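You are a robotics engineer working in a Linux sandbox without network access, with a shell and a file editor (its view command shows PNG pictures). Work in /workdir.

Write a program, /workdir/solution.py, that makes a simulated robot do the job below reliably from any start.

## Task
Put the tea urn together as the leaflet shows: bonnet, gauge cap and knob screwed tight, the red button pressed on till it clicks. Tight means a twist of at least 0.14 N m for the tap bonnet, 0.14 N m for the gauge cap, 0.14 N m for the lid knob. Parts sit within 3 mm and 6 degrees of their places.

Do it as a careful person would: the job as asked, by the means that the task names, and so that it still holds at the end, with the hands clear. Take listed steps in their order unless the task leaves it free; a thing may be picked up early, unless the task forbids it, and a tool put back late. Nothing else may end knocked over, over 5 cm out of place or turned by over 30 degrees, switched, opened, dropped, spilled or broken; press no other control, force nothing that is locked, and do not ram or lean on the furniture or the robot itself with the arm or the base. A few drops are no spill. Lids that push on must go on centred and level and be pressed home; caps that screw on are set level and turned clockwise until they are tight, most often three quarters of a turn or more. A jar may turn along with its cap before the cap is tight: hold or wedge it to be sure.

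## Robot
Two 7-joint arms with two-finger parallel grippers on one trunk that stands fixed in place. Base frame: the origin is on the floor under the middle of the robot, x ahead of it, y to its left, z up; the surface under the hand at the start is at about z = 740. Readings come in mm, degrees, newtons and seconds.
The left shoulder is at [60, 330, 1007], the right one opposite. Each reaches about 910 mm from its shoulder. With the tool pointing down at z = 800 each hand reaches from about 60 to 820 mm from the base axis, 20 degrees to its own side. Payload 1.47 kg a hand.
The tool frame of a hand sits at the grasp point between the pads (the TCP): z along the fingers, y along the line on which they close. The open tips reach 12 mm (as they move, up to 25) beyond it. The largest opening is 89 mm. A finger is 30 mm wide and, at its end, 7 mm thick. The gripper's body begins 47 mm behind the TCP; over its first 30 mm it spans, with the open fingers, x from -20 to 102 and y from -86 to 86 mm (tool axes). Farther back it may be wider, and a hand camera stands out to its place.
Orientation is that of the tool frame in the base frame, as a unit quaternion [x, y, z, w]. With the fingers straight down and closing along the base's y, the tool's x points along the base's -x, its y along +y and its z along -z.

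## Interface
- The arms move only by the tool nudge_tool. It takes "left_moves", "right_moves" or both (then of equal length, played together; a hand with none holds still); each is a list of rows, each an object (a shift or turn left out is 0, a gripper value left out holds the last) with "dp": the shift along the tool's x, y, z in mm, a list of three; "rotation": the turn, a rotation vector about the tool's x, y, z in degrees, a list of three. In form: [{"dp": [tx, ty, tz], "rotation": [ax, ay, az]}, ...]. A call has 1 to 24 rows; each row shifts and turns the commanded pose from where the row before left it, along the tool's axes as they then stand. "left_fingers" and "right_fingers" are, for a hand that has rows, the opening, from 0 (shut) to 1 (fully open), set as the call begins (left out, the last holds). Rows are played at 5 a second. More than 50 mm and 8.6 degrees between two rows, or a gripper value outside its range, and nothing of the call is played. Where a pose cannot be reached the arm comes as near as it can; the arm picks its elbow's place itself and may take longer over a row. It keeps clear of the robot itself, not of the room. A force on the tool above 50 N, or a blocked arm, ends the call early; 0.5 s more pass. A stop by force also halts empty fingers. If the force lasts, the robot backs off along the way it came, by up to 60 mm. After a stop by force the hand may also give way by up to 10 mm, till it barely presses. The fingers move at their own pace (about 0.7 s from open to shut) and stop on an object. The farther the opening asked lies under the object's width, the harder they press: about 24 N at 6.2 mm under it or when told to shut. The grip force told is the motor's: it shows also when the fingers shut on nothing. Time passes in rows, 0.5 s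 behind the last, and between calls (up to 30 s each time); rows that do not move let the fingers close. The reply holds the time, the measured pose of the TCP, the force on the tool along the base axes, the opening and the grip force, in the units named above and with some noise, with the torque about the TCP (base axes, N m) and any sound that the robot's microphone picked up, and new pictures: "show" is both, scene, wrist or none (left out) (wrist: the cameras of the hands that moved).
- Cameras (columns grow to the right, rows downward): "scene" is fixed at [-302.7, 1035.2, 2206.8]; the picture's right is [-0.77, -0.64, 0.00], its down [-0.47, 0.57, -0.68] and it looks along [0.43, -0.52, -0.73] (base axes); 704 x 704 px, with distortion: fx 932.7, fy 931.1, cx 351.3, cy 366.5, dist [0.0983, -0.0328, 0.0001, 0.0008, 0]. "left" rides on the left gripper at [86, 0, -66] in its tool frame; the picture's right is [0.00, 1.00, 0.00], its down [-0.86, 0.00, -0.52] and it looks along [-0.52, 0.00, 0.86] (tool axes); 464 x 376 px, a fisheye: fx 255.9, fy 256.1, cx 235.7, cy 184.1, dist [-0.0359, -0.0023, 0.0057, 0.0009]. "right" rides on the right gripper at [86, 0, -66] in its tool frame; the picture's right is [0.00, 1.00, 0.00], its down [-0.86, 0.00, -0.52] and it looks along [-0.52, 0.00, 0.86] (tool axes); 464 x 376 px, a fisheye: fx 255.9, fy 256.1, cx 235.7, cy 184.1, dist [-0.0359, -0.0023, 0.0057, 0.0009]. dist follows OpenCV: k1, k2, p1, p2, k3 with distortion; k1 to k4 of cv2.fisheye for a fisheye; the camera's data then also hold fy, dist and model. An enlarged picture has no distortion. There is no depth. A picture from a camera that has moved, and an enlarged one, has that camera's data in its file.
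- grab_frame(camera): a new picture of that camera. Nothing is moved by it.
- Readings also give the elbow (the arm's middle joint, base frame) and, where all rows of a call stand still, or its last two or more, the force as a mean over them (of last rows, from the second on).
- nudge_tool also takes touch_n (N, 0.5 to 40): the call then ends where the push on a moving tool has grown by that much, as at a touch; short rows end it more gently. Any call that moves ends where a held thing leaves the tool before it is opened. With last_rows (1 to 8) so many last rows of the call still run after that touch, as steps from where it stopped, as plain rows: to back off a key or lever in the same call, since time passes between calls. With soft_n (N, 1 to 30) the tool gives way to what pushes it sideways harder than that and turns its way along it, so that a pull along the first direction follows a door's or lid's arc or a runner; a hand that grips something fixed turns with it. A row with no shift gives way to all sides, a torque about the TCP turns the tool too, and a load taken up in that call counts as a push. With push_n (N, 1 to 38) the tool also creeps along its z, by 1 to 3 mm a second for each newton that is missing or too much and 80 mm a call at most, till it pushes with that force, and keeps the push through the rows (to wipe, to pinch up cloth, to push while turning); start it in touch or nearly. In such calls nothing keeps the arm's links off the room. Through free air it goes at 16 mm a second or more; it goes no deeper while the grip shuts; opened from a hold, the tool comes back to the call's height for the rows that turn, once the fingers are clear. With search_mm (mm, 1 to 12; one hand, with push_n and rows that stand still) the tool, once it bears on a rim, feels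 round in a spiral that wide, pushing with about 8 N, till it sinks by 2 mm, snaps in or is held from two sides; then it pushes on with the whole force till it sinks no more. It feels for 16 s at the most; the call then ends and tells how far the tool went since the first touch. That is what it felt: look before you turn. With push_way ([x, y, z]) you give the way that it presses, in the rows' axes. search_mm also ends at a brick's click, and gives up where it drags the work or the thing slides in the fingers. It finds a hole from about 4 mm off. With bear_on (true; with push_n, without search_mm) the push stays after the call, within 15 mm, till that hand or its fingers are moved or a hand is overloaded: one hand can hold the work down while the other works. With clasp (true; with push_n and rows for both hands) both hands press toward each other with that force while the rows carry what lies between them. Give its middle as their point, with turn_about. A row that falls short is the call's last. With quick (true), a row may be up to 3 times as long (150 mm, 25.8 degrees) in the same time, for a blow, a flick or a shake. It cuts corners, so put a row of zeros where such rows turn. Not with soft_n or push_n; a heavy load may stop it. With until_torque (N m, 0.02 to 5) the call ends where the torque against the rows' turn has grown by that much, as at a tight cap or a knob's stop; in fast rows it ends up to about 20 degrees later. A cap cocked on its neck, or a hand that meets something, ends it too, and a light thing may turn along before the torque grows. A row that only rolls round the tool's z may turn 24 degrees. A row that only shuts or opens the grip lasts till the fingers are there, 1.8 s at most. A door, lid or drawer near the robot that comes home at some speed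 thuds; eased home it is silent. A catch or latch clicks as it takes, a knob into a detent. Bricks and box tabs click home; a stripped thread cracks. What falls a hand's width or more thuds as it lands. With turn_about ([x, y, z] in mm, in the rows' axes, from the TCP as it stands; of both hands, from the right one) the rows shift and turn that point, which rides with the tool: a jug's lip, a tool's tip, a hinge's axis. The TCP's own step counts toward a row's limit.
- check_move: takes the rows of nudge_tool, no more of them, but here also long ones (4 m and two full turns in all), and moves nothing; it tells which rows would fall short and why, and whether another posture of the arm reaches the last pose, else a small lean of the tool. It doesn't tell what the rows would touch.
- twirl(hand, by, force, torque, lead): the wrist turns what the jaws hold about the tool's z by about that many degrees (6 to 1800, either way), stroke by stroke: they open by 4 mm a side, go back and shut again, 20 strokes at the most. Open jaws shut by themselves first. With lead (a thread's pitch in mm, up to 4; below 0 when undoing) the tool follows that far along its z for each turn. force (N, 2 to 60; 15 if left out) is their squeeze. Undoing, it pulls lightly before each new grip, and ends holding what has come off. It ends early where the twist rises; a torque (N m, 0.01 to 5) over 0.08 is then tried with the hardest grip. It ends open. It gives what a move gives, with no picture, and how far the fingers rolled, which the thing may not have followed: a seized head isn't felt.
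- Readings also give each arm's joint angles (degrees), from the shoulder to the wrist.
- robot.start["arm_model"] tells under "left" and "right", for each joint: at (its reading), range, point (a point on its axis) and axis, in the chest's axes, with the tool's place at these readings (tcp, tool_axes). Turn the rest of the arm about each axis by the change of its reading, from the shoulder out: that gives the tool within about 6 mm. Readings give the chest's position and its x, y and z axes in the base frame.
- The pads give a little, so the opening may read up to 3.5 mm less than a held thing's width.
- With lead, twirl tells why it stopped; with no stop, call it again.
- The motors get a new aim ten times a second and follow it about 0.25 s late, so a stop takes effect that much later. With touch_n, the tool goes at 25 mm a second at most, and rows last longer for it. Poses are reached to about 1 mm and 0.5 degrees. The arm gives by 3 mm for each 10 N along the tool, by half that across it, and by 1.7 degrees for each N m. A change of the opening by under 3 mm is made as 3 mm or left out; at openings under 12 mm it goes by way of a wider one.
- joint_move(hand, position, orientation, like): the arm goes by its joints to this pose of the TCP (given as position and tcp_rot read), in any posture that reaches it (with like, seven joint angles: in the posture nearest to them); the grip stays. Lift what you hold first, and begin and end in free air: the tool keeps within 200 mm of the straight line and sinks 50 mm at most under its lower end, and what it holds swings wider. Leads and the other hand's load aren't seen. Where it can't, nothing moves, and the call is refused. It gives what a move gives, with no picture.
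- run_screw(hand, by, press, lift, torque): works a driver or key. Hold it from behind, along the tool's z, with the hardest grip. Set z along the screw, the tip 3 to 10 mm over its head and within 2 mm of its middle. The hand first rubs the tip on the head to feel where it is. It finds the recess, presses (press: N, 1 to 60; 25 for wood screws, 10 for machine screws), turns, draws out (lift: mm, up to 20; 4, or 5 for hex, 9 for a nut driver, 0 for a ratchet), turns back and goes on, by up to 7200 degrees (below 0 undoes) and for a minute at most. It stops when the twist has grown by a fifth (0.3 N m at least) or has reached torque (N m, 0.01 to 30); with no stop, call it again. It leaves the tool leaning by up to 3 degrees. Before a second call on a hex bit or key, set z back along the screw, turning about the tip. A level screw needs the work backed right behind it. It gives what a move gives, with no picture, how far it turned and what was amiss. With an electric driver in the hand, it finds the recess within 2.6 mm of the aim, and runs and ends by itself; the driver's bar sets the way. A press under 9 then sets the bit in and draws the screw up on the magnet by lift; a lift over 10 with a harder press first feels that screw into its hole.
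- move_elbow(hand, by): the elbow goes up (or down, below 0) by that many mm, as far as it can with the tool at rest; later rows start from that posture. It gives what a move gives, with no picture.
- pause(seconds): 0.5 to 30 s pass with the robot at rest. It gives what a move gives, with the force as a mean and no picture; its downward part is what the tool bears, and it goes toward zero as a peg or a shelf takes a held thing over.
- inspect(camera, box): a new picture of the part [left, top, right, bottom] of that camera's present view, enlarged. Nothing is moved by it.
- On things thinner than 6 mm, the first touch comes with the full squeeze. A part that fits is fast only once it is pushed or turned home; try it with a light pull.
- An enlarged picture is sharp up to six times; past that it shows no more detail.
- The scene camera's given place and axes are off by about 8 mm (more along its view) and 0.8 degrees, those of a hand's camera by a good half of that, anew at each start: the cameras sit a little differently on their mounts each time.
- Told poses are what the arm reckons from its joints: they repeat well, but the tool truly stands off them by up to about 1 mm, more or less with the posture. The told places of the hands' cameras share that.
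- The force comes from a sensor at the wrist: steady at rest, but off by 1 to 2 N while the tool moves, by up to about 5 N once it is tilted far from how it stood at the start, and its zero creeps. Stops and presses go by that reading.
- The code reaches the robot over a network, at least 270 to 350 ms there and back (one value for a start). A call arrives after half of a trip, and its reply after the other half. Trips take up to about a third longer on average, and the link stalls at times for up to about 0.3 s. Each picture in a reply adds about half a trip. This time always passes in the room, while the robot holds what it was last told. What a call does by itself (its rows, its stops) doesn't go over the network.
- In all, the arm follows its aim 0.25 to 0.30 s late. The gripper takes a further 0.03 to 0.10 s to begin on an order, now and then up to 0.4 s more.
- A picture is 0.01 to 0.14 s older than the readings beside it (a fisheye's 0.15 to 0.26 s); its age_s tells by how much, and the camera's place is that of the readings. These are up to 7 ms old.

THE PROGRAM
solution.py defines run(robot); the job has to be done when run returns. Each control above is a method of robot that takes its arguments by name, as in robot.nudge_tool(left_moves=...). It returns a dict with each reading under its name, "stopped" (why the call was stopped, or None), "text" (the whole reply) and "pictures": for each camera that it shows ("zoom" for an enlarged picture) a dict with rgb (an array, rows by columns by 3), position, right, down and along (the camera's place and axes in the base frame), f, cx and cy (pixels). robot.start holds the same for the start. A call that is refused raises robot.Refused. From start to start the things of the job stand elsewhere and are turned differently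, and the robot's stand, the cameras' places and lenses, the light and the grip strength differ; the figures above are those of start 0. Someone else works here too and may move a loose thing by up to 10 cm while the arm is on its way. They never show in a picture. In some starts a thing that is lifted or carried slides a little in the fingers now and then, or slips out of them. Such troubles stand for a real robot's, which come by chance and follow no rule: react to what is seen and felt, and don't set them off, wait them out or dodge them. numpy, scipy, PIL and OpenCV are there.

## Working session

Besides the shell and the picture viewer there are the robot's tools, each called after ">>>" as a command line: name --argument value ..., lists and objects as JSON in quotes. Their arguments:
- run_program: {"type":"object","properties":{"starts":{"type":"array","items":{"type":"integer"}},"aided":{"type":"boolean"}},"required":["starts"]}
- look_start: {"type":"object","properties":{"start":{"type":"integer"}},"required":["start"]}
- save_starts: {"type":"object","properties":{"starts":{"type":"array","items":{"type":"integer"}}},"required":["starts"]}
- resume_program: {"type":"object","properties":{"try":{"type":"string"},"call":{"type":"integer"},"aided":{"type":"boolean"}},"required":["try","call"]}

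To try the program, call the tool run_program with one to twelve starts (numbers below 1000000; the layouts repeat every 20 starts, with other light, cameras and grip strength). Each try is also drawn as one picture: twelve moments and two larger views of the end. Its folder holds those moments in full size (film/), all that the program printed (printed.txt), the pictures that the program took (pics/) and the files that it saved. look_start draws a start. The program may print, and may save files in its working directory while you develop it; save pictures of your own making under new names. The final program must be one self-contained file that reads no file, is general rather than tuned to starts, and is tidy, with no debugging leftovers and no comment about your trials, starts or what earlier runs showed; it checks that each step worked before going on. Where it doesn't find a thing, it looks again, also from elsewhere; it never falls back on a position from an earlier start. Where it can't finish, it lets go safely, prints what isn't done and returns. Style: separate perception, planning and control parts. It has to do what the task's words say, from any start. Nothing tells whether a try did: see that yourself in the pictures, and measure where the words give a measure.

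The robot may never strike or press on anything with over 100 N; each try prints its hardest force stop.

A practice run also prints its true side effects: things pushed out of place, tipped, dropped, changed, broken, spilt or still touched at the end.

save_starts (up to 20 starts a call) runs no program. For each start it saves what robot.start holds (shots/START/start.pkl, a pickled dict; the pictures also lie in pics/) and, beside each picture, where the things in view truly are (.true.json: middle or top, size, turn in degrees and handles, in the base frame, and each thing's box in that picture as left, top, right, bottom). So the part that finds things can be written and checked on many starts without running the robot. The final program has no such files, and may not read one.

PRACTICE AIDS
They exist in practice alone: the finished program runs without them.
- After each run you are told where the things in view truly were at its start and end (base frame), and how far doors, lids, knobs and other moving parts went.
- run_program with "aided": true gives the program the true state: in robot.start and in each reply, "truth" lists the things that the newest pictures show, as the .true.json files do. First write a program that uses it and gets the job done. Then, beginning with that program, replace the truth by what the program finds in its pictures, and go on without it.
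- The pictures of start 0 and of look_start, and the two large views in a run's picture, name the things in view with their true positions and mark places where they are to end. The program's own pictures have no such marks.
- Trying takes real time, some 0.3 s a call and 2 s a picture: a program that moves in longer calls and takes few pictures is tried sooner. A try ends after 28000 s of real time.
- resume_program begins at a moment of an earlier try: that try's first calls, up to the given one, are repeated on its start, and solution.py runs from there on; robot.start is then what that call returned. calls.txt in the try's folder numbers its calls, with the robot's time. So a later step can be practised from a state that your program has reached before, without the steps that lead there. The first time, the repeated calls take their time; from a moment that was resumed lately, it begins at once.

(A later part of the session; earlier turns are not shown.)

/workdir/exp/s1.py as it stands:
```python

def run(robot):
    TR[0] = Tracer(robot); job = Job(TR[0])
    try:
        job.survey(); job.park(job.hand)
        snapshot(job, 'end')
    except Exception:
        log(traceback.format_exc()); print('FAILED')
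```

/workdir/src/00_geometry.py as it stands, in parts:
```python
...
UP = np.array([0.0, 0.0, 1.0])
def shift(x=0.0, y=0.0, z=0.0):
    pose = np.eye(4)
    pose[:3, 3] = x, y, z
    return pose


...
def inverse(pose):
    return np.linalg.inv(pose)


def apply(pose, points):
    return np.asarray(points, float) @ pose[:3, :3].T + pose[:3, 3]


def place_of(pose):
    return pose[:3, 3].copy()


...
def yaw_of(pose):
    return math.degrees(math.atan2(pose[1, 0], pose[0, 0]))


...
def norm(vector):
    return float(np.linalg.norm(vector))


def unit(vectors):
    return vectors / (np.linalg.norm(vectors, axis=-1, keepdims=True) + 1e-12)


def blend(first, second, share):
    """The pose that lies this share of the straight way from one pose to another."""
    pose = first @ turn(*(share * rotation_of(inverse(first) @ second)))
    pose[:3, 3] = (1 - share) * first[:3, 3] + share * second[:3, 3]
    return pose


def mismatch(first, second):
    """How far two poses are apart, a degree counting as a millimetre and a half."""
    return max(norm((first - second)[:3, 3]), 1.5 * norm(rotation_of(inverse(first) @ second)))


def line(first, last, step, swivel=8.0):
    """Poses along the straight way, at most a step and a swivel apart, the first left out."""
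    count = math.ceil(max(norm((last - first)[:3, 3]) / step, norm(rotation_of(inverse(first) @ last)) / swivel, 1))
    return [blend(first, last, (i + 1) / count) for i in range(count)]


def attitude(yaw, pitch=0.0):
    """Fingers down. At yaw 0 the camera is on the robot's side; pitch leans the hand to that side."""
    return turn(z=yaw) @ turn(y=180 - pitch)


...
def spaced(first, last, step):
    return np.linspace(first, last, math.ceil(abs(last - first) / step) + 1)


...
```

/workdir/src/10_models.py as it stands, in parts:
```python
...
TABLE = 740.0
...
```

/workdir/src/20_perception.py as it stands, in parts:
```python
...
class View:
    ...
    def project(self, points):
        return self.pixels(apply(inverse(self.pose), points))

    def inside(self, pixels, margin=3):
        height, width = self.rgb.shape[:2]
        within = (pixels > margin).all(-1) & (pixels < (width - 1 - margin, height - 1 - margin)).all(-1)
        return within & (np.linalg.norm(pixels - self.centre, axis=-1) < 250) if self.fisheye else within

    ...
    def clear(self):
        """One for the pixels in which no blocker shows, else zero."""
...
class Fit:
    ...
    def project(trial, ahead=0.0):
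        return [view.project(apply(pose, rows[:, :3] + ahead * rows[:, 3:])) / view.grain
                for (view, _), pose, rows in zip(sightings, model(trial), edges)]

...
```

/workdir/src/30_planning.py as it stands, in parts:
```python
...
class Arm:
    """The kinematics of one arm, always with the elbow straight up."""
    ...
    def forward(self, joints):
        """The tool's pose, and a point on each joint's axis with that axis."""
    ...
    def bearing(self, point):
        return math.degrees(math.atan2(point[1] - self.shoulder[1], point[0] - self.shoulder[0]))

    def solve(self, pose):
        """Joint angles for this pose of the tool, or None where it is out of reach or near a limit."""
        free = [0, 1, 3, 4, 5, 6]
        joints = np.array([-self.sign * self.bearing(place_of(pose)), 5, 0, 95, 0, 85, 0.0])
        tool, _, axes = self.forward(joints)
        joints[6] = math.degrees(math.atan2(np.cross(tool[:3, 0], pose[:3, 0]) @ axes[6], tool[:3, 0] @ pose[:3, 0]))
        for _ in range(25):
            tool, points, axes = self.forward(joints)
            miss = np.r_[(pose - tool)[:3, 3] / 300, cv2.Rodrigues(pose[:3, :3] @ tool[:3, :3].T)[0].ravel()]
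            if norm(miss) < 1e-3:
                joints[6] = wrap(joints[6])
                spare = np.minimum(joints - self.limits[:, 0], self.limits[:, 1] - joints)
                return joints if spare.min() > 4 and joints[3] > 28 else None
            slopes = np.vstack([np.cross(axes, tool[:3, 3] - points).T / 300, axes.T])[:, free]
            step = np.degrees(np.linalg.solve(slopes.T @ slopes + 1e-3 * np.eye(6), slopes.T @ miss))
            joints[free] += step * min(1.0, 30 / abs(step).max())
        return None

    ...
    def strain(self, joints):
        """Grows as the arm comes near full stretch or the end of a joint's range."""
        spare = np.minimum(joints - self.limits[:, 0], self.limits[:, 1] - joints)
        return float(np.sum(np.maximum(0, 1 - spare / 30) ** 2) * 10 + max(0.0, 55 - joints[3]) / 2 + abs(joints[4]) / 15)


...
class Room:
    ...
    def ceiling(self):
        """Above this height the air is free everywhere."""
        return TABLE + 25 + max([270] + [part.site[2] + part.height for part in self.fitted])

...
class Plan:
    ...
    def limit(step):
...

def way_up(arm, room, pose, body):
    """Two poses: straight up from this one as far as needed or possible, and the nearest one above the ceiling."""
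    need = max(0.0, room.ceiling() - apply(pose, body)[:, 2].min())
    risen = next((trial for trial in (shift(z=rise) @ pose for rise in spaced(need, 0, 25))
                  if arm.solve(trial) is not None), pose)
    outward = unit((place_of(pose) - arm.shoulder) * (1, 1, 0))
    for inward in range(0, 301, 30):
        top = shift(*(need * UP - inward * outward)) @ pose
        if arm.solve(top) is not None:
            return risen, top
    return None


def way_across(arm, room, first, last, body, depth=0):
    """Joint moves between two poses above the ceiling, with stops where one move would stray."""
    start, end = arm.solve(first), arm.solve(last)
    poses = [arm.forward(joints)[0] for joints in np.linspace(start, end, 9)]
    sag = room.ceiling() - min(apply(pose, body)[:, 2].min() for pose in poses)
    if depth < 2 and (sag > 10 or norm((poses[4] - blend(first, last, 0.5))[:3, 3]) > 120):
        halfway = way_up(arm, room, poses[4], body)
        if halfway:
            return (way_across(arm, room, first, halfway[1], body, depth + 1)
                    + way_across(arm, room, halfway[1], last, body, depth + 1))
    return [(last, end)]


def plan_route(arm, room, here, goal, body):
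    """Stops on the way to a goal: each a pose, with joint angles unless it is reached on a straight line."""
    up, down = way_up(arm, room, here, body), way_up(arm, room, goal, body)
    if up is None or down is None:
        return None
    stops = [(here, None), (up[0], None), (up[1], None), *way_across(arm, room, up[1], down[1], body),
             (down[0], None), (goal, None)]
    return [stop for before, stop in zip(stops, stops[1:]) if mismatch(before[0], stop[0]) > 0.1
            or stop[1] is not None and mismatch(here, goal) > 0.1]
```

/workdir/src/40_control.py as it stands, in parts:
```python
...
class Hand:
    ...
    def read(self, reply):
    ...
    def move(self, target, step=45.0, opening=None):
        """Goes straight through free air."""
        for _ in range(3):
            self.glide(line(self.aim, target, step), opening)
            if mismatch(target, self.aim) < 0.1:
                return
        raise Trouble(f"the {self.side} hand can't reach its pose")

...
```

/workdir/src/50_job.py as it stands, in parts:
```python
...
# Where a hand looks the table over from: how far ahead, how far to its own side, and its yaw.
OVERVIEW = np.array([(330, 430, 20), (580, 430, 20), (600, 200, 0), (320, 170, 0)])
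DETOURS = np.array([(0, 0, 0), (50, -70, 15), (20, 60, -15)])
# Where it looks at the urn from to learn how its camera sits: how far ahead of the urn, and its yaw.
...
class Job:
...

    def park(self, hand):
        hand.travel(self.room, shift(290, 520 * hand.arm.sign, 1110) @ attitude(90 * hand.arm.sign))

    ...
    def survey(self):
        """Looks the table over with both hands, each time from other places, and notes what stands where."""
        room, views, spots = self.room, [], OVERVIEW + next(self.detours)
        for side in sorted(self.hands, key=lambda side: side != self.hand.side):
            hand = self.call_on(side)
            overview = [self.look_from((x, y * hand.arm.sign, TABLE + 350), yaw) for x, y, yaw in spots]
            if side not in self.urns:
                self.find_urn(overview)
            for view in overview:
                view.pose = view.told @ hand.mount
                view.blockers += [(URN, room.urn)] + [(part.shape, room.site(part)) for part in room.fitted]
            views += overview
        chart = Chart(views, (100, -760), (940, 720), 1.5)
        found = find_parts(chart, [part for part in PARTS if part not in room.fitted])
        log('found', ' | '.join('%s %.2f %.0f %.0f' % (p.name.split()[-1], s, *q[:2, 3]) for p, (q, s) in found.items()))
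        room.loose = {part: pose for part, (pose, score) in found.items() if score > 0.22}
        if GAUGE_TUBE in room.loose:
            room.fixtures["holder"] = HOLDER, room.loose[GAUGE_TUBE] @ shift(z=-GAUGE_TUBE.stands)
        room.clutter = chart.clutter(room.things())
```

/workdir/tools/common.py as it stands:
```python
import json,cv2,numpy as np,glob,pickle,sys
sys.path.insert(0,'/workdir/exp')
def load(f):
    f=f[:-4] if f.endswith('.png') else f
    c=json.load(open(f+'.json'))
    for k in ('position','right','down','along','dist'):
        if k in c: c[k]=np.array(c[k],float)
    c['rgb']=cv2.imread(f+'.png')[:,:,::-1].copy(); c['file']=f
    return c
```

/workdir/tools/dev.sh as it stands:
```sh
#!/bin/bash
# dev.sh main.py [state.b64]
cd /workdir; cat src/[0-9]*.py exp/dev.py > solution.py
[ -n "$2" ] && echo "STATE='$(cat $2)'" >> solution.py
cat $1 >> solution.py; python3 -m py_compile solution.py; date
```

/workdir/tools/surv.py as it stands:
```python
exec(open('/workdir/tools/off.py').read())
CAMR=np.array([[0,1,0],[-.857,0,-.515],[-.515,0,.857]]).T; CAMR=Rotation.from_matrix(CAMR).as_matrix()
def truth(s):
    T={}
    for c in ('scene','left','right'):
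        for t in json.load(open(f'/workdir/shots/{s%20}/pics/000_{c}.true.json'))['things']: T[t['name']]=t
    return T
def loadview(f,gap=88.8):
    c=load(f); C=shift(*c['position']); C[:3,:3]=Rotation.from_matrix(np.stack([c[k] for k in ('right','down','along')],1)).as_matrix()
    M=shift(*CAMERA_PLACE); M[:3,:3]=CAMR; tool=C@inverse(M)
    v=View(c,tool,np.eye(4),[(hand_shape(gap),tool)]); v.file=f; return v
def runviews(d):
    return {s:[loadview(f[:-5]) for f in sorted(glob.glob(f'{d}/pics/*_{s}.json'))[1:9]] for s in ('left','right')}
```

View /tmp/m.png

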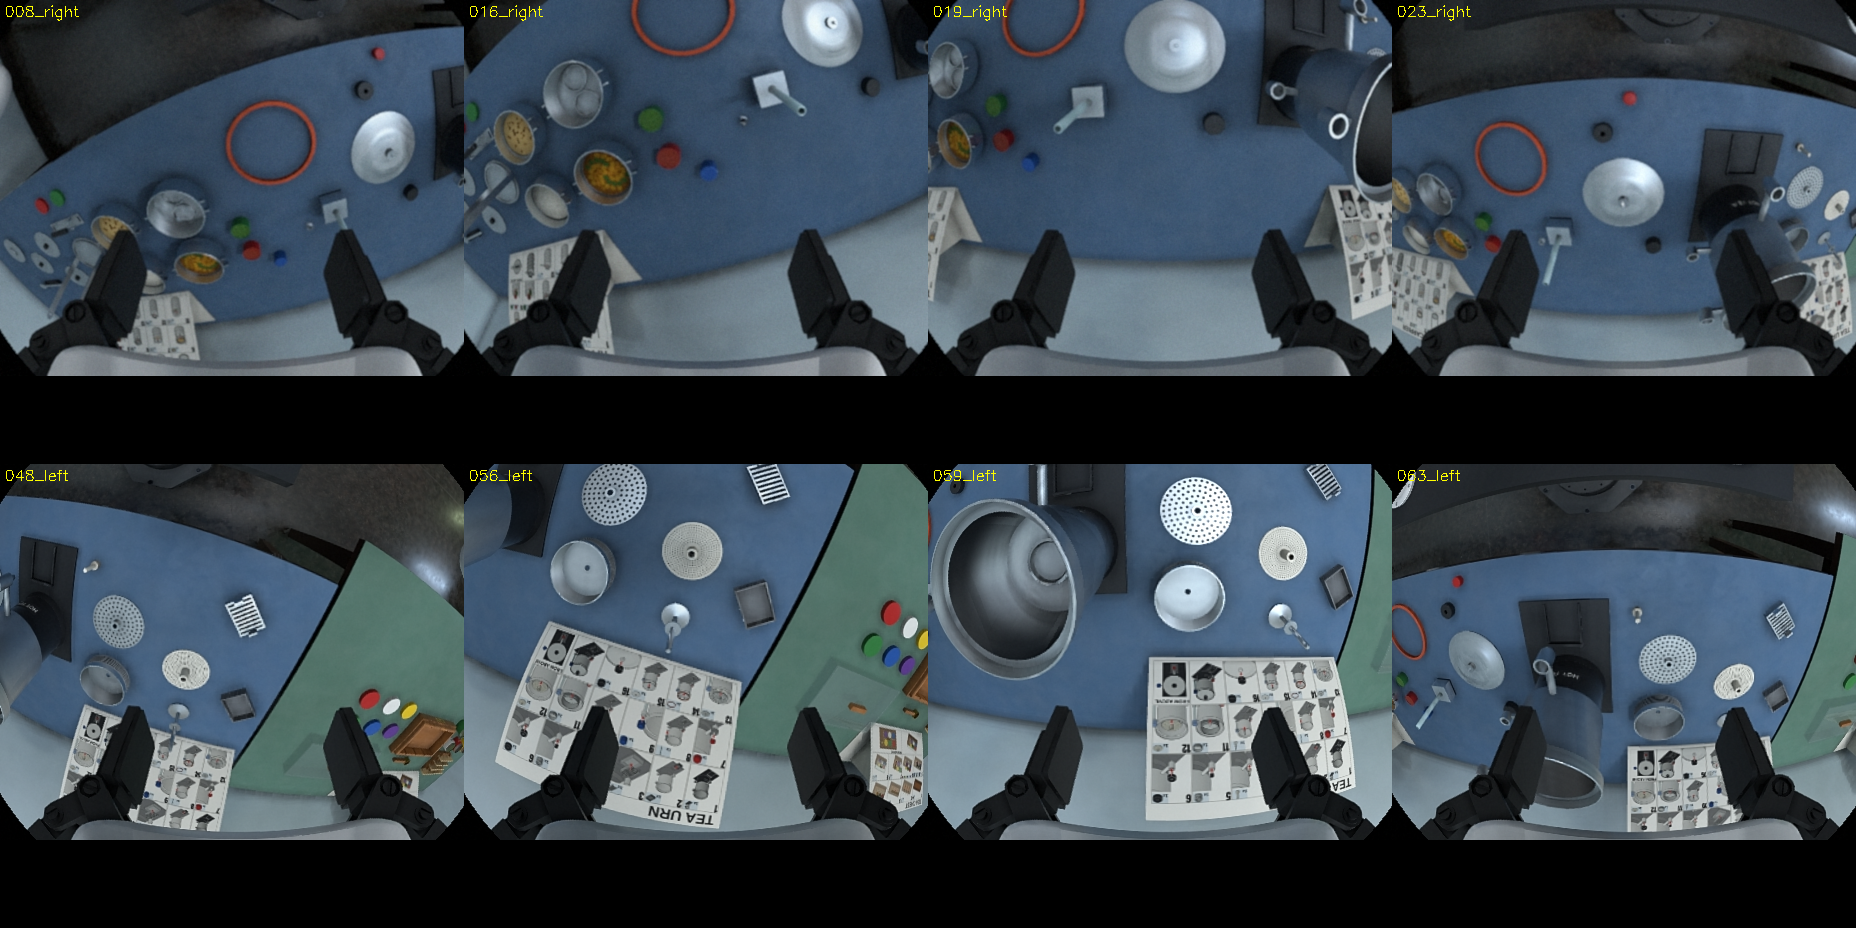

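```bash
cd /workdir; cat > tools/cover.py <<'E'
exec(open('/workdir/tools/surv.py').read())
st=pickle.load(open('/workdir/shots/0/start.pkl','rb')); a=Arm(st,'left')
v=loadview('/workdir/runs/016_start2/pics/048_left'); mask=v.clear(); cam=inverse(v.blockers[0][1])@v.told
X,Y=np.meshgrid(np.arange(195,840,20),np.arange(0,660,20)); P=np.dstack([X,Y,0*X+750.])
C=[];W=[]
for x in range(280,760,45):
  for y in range(40,620,55):
    for yaw in range(-30,360,30):
        T=shift(x,y,1065)@attitude(yaw); j=a.solve(T)
        if j is None or abs(j[6])>160 or a.strain(j)>8 or math.hypot(x-60,y-330)<260 or not(a.bearing((x,y))+10<yaw<a.bearing((x,y))+350): continue
        v.pose=T@cam; u=v.project(P); ok=v.inside(u,12); ui=np.clip(u,0,(463,375)).astype(int)
        d=np.linalg.norm(P-place_of(v.pose),axis=2)
        C.append((x,y,yaw)); W.append((ok*mask[ui[...,1],ui[...,0]]*np.minimum(1,450/d)**3).ravel())
W=np.array(W); print(len(C)); rng=np.random.default_rng(0)
def val(s): return -np.mean(np.exp(-1.6*s),axis=-1)
for n in (4,5,6):
  for lo,hi in ((-30,360),(0,120)):
    okk=np.array([lo<=c[2]<=hi for c in C]); best=None
    for t in range(12):
        S=list(rng.choice(np.flatnonzero(okk),n))
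        for it in range(5):
            for k in range(n):
                S[k]=int(np.argmax(val(W[[i for m,i in enumerate(S) if m!=k]].sum(0)+W)-9*~okk))
        s=W[S].sum(0)
        if best is None or val(s)>best[0]: best=(val(s),sorted(C[i] for i in S),s.min(),np.percentile(s,5),s.mean())
    print(n,'%.3f'%best[0],best[1],'min %.2f p5 %.2f mean %.2f'%best[2:])
E
python3 tools/cover.py
```

```text
1025
4 -0.027 [(415, 95, 90), (460, 480, 270), (550, 150, 90), (640, 535, 270)] min 0.89 p5 1.63 mean 2.43
4 -0.034 [(325, 205, 0), (505, 315, 120), (505, 370, 30), (640, 150, 90)] min 0.72 p5 1.47 mean 2.45
5 -0.012 [(325, 205, 0), (415, 535, 270), (550, 150, 90), (550, 480, 270), (685, 260, 180)] min 1.28 p5 2.05 mean 3.10
5 -0.016 [(325, 205, 0), (505, 315, 120), (505, 370, 30), (550, 315, 60), (595, 95, 90)] min 1.24 p5 1.87 mean 3.03
6 -0.005 [(325, 205, 0), (460, 150, 90), (460, 480, 270), (595, 95, 90), (640, 535, 270), (640, 535, 270)] min 1.78 p5 2.56 mean 3.61
6 -0.008 [(325, 205, 0), (460, 315, 120), (505, 370, 30), (550, 480, 90), (595, 150, 90), (640, 95, 90)] min 1.40 p5 2.27 mean 3.47
```

```bash
cd /workdir; cut -c1-100 runs/016_start2/log.txt | tr -s ' ' | head -42
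```

```text
#1 3s joint l 0 p [ 290.1 520.1 1109.8] yaw 90.2 f [ 0. -0.1 0.3] m [0.03 0. 0.01] gap 88.7 0.
#2 5s joint r 0 p [ 52.1 -179.4 1136.8] yaw -10.2 f [-0.2 0.2 0.1] m [-0.02 -0.02 0. ] gap 88.
#3 8s joint r 0 p [ 49.2 -325.7 1089.3] yaw -20.1 f [-0.3 0. 0. ] m [-0.01 -0.04 0.01] gap 88.
#4 11s nudge r 7 p [ 330.5 -430.9 1089.5] yaw -20.0 f [0. 0. 0.] m [ 0.02 -0.02 -0.01] gap 88.7 0.1
#5 13s pause r 0 {'seconds': 0.5} p [ 329.8 -430.5 1089.7] yaw -20.1 f [ 0.2 -0.7 0.2] m [ 0.11 0.
#6 grab_frame right 
#7 16s nudge r 7 p [ 48.4 -325.1 1089.6] yaw -20.0 f [-0.2 0. -0.1] m [ 0. -0.01 0. ] gap 88
#8 18s joint r 0 p [ 125. -97.8 1192.6] yaw -20.0 f [-0.1 -0.4 0. ] m [ 0.06 -0.01 -0.01] gap 88
#9 20s joint r 0 p [ 390.8 -125.7 1170.4] yaw -20.0 f [-0.4 0.1 0.1] m [-0.01 -0.04 0. ] gap 88
#10 23s joint r 0 p [ 580. -428.5 1089.8] yaw -20.0 f [ 0. -0.3 -0.2] m [ 0.03 0.01 -0.01] gap 8
#11 24s pause r 0 {'seconds': 0.5} p [ 580.1 -428.5 1090. ] yaw -20.0 f [ 0.1 -0.1 -0.2] m [ 0. 0
#12 grab_frame right 
#13 26s joint r 0 p [ 600.7 -197.6 1090. ] yaw 0.0 f [ 0.1 -0.5 -0.2] m [0.07 0.01 0. ] gap 88.7 0
#14 28s pause r 0 {'seconds': 0.5} p [ 599.9 -198.3 1090.2] yaw -0.1 f [-0.3 -0.4 -0.1] m [ 0.04 -0.
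#15 grab_frame right 
#16 31s joint r 0 p [ 320.4 -169.4 1090.2] yaw -0.1 f [ 0.1 -0.1 0.4] m [0.02 0.03 0. ] gap 88.7 
#17 32s pause r 0 {'seconds': 0.5} p [ 320.5 -169.4 1090.2] yaw -0.1 f [ 0.2 -0.1 0.3] m [0.02 0.03
#18 grab_frame right 
rim [558. 54. 740.] 0.4564538300037384
#19 36s joint r 0 p [ 468.2 23.3 1085. ] yaw -0.2 f [ 0. -0.5 -0.1] m [0.08 0.02 0. ] gap 88.7 
#20 37s pause r 0 {'seconds': 0.5} p [ 468.1 23.3 1085.1] yaw -0.2 f [-0.1 -0.5 -0.1] m [0.08 0.01
#21 grab_frame right 
#22 39s joint r 0 p [ 537.5 46. 1084.6] yaw -0.2 f [ 0.2 -0.1 0.1] m [0.01 0.03 0.01] gap 88.7 
#23 41s pause r 0 {'seconds': 0.5} p [ 537.4 46.1 1084.9] yaw -0.2 f [-0.2 -0.4 0. ] m [ 0.05 -0.
#24 grab_frame right 
#25 44s joint r 0 p [ 557.9 53.5 1084.7] yaw -89.8 f [-0.1 -0.3 0. ] m [ 0.05 -0.02 0. ] gap 8
#26 46s pause r 0 {'seconds': 0.5} p [ 558. 53.4 1084.9] yaw -89.8 f [-0.1 -0.3 -0.1] m [ 0.05 -0
#27 grab_frame right 
#28 50s joint r 0 p [ 558. 53.6 1084.6] yaw -179.9 f [-0.3 -0.2 0.1] m [ 0.02 -0.03 0. ] gap 
#29 51s pause r 0 {'seconds': 0.5} p [ 558. 53.5 1084.6] yaw -179.9 f [-0.2 -0.3 0.1] m [ 0.04 -
#30 grab_frame right 
cal [ 2.11 0.56 -1.28] [-0.4 -0.48 0.11] [560.27 50.23 740. ] 0.19618880233595695 0.81242698431
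#31 56s joint r 0 p [ 537.9 -338.6 1155.8] yaw -135.1 f [-0.1 -0.3 -0.2] m [0.05 0. 0. ] gap 88.
#32 59s joint r 0 p [ 289.6 -520.1 1110.1] yaw -89.9 f [ 0.2 -0.2 0. ] m [0.03 0.04 0. ] gap 88.7
#33 62s joint l 0 p [ 131.8 204.3 1130.3] yaw 55.0 f [ 0. -0.3 0.2] m [0.05 0. 0. ] gap 88.7 
#34 65s joint l 0 p [ 49.4 326. 1089.5] yaw 19.9 f [0.3 0.1 0.4] m [-0.01 0.03 0.01] gap 88.7 
#35 68s nudge l 7 p [ 329.8 430.4 1089.2] yaw 19.9 f [-0.1 -0.5 0.1] m [ 0.06 -0.02 0. ] gap 88
#36 70s pause l 0 {'seconds': 0.5} p [ 330.6 430.4 1089.3] yaw 20.0 f [ 0. -0.1 0.2] m [0.03 0.01
#37 grab_frame left 
#38 73s nudge l 7 p [ 48.2 325.6 1089.7] yaw 20.0 f [0.4 0.1 0.4] m [0. 0.07 0.01] gap 88.7 0.0
#39 75s joint l 0 p [ 124.7 97.9 1192.6] yaw 20.0 f [0.1 0. 0.4] m [0.02 0.01 0.01] gap 88.7 0.1
#40 77s joint l 0 p [ 391.2 125.9 1169.8] yaw 20.0 f [ 0. -0.1 0.4] m [0.03 0.01 0.01] gap 88.7 
```

```bash
cd /workdir; cat > tools/sub.py <<'E'
def sub(f,a,b):
    import glob
    f=glob.glob(f'/workdir/src/{f}*')[0] if not f.startswith('/') else f
    s=open(f).read(); assert s.count(a)==1,(f,a,s.count(a)); open(f,'w').write(s.replace(a,b))
def cut(f,a,b,new):
    """replace from marker a up to (not including) marker b"""
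    import glob
    f=glob.glob(f'/workdir/src/{f}*')[0] if not f.startswith('/') else f
    s=open(f).read(); assert s.count(a)==1,(f,a,s.count(a)); i=s.index(a); j=len(s) if b is None else s.index(b,i+1); open(f,'w').write(s[:i]+new+s[j:])
E
python3 - <<'E'
import sys; sys.path.insert(0,'/workdir/tools')
from sub import *
sub('30','''    def solve(self, pose):
        """Joint angles for this pose of the tool, or None where it is out of reach or near a limit."""
''','''    def solve(self, pose, margin=4.0):
        """Joint angles for this pose of the tool, or None where it is out of reach or near a limit."""
''')
sub('30','spare.min() > 4 and joints[3] > 28','spare.min() > margin and joints[3] > 24 + margin')
cut('30','def way_up(',None,'''def way_up(arm, room, pose, body):
    """Two poses: straight up from this one as far as needed or possible, and the nearest one above the ceiling."""
    need = room.ceiling() - apply(pose, body)[:, 2].min()
    if need <= 0:
        return pose, pose
    risen = next((trial for trial in (shift(z=rise) @ pose for rise in spaced(need, 0, 25))
                  if arm.solve(trial, 1.0) is not None), pose)
    outward = (place_of(pose) - arm.shoulder) * (1, 1, 0)
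    for inward in np.arange(0, max(1.0, norm(outward) - 400), 30):
        top = shift(*(need * UP - inward * unit(outward))) @ pose
        if arm.solve(top, 1.0) is not None:
            return risen, top
    return None


def way_across(arm, room, first, last, body, depth=0):
    """Joint moves between two poses above the ceiling, with stops where one move would stray."""
    start, end = arm.solve(first, 1.0), arm.solve(last, 1.0)
    if start is not None and end is not None and depth < 2:
        poses = [arm.forward(joints)[0] for joints in np.linspace(start, end, 9)]
        sag = room.ceiling() - min(apply(pose, body)[:, 2].min() for pose in poses)
        halfway = way_up(arm, room, poses[4], body)
        if halfway and (sag > 10 or norm((poses[4] - blend(first, last, 0.5))[:3, 3]) > 120):
            return (way_across(arm, room, first, halfway[1], body, depth + 1)
                    + way_across(arm, room, halfway[1], last, body, depth + 1))
    return [(last, end)]


def plan_route(arm, room, here, goal, body):
    """Stops on the way to a goal: each a pose, with joint angles unless it is reached on a straight line."""
    if mismatch(here, goal) < 0.1:
        return []
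    up, down = way_up(arm, room, here, body), way_up(arm, room, goal, body)
    if up is None or down is None or arm.solve(goal, 1.0) is None:
        return None
    stops = [(here, None), (up[0], None), (up[1], None), *way_across(arm, room, up[1], down[1], body),
             (down[0], None), (goal, None)]
    return [stop for before, stop in zip(stops, stops[1:]) if mismatch(before[0], stop[0]) > 0.1]
''')
sub('50','''OVERVIEW = np.array([(330, 430, 20), (580, 430, 20), (600, 200, 0), (320, 170, 0)])
DETOURS = np.array([(0, 0, 0), (50, -70, 15), (20, 60, -15)])''','''OVERVIEW = np.array([(325, 205, 0), (440, 120, 90), (620, 120, 90), (685, 300, 180), (620, 520, 270), (415, 520, 270)])
DETOURS = np.array([(0, 0, 0), (30, -60, 20), (-20, 45, 35)])''')
sub('50','TABLE + 350','TABLE + 330')
E
cat > /tmp/a.py <<'E'
exec(open('/workdir/tools/surv.py').read())
exec(open('/workdir/src/50_job.py').read())
for s in range(20):
    st=pickle.load(open(f'/workdir/shots/{s}/start.pkl','rb')); out=[]
    for side in ('left','right'):
        a=Arm(st,side); T=shift(*st[side+'_position']); T[:3,:3]=Rotation.from_quat(st[side+'_tcp_rot']).as_matrix()
        out+=[place_of(T),'%.0f'%yaw_of(T),a.solve(T) is not None]
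        if s==0:
          for d in DETOURS: print([(lambda j:'None' if j is None else '%.0f/%.0f'%(j[6],j[3]))(a.solve(shift(x,y*a.sign,1070)@attitude(yaw*a.sign))) for x,y,yaw in OVERVIEW+d])
    print(s,*out)
E
python3 /tmp/a.py; tools/dev.sh exp/s1.py;  python3 tools/mock.py 3 2>&1 | tail -3; cut -c1-100 /tmp/mock3/log.txt | tr -s ' ' | grep -v -e pause -e grab
```

```text
['-155/132', '-61/110', '-69/64', '3/50', '71/67', '62/115']
['-128/124', '-37/97', 'None', 'None', '98/62', '91/115']
['-127/136', '-30/117', '-38/77', '34/61', '102/68', '90/114']
['-155/132', '-61/110', '-69/65', '3/50', '71/67', '62/115']
['-128/125', '-37/97', 'None', 'None', '98/62', '91/115']
['-127/136', '-30/117', '-38/77', '34/61', '101/68', '90/114']
0 [ 412.1  212.  1054.4] -180 True [ 372.3 -123.9 1083.3] 180 True
1 [ 486.    82.1 1118.5] -180 True [ 467.1 -322.7 1034.1] 180 False
2 [ 351.8  171.8 1141. ] -180 True [ 342.  -190.9 1117.4] 180 True
3 [ 461.8   27.6 1102.7] 180 True [ 353.9 -297.8 1115. ] -180 False
4 [ 389.2   45.5 1078.8] -180 True [ 412.4 -339.3 1046.3] -180 False
5 [ 379.8  263.7 1087.9] 180 True [ 367.2 -137.5 1139.2] 180 True
6 [ 366.3  138.5 1107.6] 180 True [ 444.9 -258.4 1073.2] 180 True
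7 [ 320.    29.4 1143.8] -180 True [ 380.4 -264.1 1105.7] 180 True
8 [ 318.2  228.3 1143.1] -180 True [ 368.8 -132.3 1111.4] -180 True
9 [ 411.9  211.  1090.7] 180 True [ 432.6 -238.9 1075.7] -180 True
10 [ 390.4  247.7 1046.6] 180 True [ 378.9  -99.1 1082.9] 180 True
11 [ 386.1   65.6 1076.2] 180 True [ 473.  -407.1 1050.3] -180 True
12 [ 461.8   19.1 1081.7] 180 True [ 409.1 -404.8 1072. ] -180 True
13 [ 382.3   83.8 1127.4] 180 True [ 352.7 -299.2 1118.2] -180 False
14 [ 442.9  135.2 1035.9] -180 True [ 413.1 -209.1 1046.2] -180 True
15 [ 411.1  211.9 1046.9] 180 True [ 424.9 -182.9 1039.3] -180 True
16 [ 366.8  137.7 1125.4] -180 True [ 409.6 -215.4 1074.7] 180 True
17 [ 424.6  183.2 1061.9] -180 True [ 444.6 -212.  1039.2] 180 True
18 [ 395.2  240.9 1060.4] -180 True [ 422.5 -188.9 1076.3] -180 True
19 [ 350.3  174.7 1133.9] 180 True [ 409.7 -214.6 1078.1] -180 True
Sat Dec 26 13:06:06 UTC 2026
FAILED
mock done 28 cpu 0.677083501
#1 4s joint l 0 p [ 290. 520. 1110.] yaw 90.0 f [0. 0. 0.] m [0. 0. 0.] gap 88.8 0.1 
#2 8s joint r 0 p [ 325. -205. 1070.] yaw 0.0 f [0. 0. 0.] m [0. 0. 0.] gap 88.8 0.0 
#5 12s joint r 0 p [ 440. -120. 1070.] yaw -90.0 f [0. 0. 0.] m [0. 0. 0.] gap 88.8 0.0 
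#8 16s joint r 0 p [ 620. -120. 1070.] yaw -90.0 f [0. 0. 0.] m [0. 0. 0.] gap 88.8 0.0 
#11 20s joint r 0 p [ 685. -300. 1070.] yaw -180.0 f [0. 0. 0.] m [0. 0. 0.] gap 88.8 0.0 
#14 24s joint r 0 p [ 620. -520. 1070.] yaw 90.0 f [0. 0. 0.] m [0. 0. 0.] gap 88.8 0.0 
#17 28s joint r 0 p [ 415. -520. 1070.] yaw 90.0 f [0. 0. 0.] m [0. 0. 0.] gap 88.8 0.0 
rim [646. 70. 740.] 0.06361731141805649
Traceback (most recent call last):
 File "/workdir/solution.py", line 1412, in run
 job.survey(); job.park(job.hand)
 ~~~~~~~~~~^^
 File "/workdir/solution.py", line 1317, in survey
 self.find_urn(overview)
 ~~~~~~~~~~~~~^^^^^^^^^^
 File "/workdir/solution.py", line 1301, in find_urn
 raise Trouble("the urn is not to be seen")
sol.Trouble: the urn is not to be seen
```

```bash
cd /workdir; python3 - <<'E'
import sys; sys.path.insert(0,'/workdir/tools')
from sub import *
sub('50','(30, -60, 20), (-20, 45, 35)','(-35, -35, 20), (-20, 45, 35)')
sub('50','''    def park(self, hand):''','''    def raise_hands(self):
        for hand in self.hands.values():
            hand.move(shift(z=max(0.0, TABLE + 390 - hand.aim[2, 3])) @ hand.aim)

    def park(self, hand):''')
sub('/workdir/exp/s1.py','job.survey()','job.raise_hands(); job.survey()')
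E
python3 /tmp/a.py | head -3; tools/dev.sh exp/s1.py;  python3 tools/mock.py 4 2>&1 | tail -3; cut -c1-100 /tmp/mock4/log.txt | tr -s ' ' | grep -v -e pause -e grab | head -12
```

```text
['-155/132', '-61/110', '-69/64', '3/50', '71/67', '62/115']
['-125/134', '-35/112', '-45/72', '26/66', '94/82', '84/123']
['-127/136', '-30/117', '-38/77', '34/61', '102/68', '90/114']
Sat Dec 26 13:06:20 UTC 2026
FAILED
mock done 30.6 cpu 0.661224819
#1 1s nudge r 2 p [ 412.4 -339.3 1130. ] yaw 0.1 f [0. 0. 0.] m [0. 0. 0.] gap 88.9 0.0 
#2 3s nudge l 2 p [ 389.2 45.5 1130. ] yaw 0.1 f [0. 0. 0.] m [0. 0. 0.] gap 88.9 0.1 
#3 7s joint l 0 p [ 290. 520. 1110.] yaw 90.0 f [0. 0. 0.] m [0. 0. 0.] gap 88.9 0.1 
#4 11s joint r 0 p [ 325. -205. 1070.] yaw 0.0 f [0. 0. 0.] m [0. 0. 0.] gap 88.9 0.0 
#7 15s joint r 0 p [ 440. -120. 1070.] yaw -90.0 f [0. 0. 0.] m [0. 0. 0.] gap 88.9 0.0 
#10 19s joint r 0 p [ 620. -120. 1070.] yaw -90.0 f [0. 0. 0.] m [0. 0. 0.] gap 88.9 0.0 
#13 23s joint r 0 p [ 685. -300. 1070.] yaw -180.0 f [0. 0. 0.] m [0. 0. 0.] gap 88.9 0.0 
#16 27s joint r 0 p [ 620. -520. 1070.] yaw 90.0 f [0. 0. 0.] m [0. 0. 0.] gap 88.9 0.0 
#19 31s joint r 0 p [ 415. -520. 1070.] yaw 90.0 f [0. 0. 0.] m [0. 0. 0.] gap 88.9 0.0 
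rim [650. 70. 740.] 0.061414964497089386
Traceback (most recent call last):
 File "/workdir/solution.py", line 1416, in run
```

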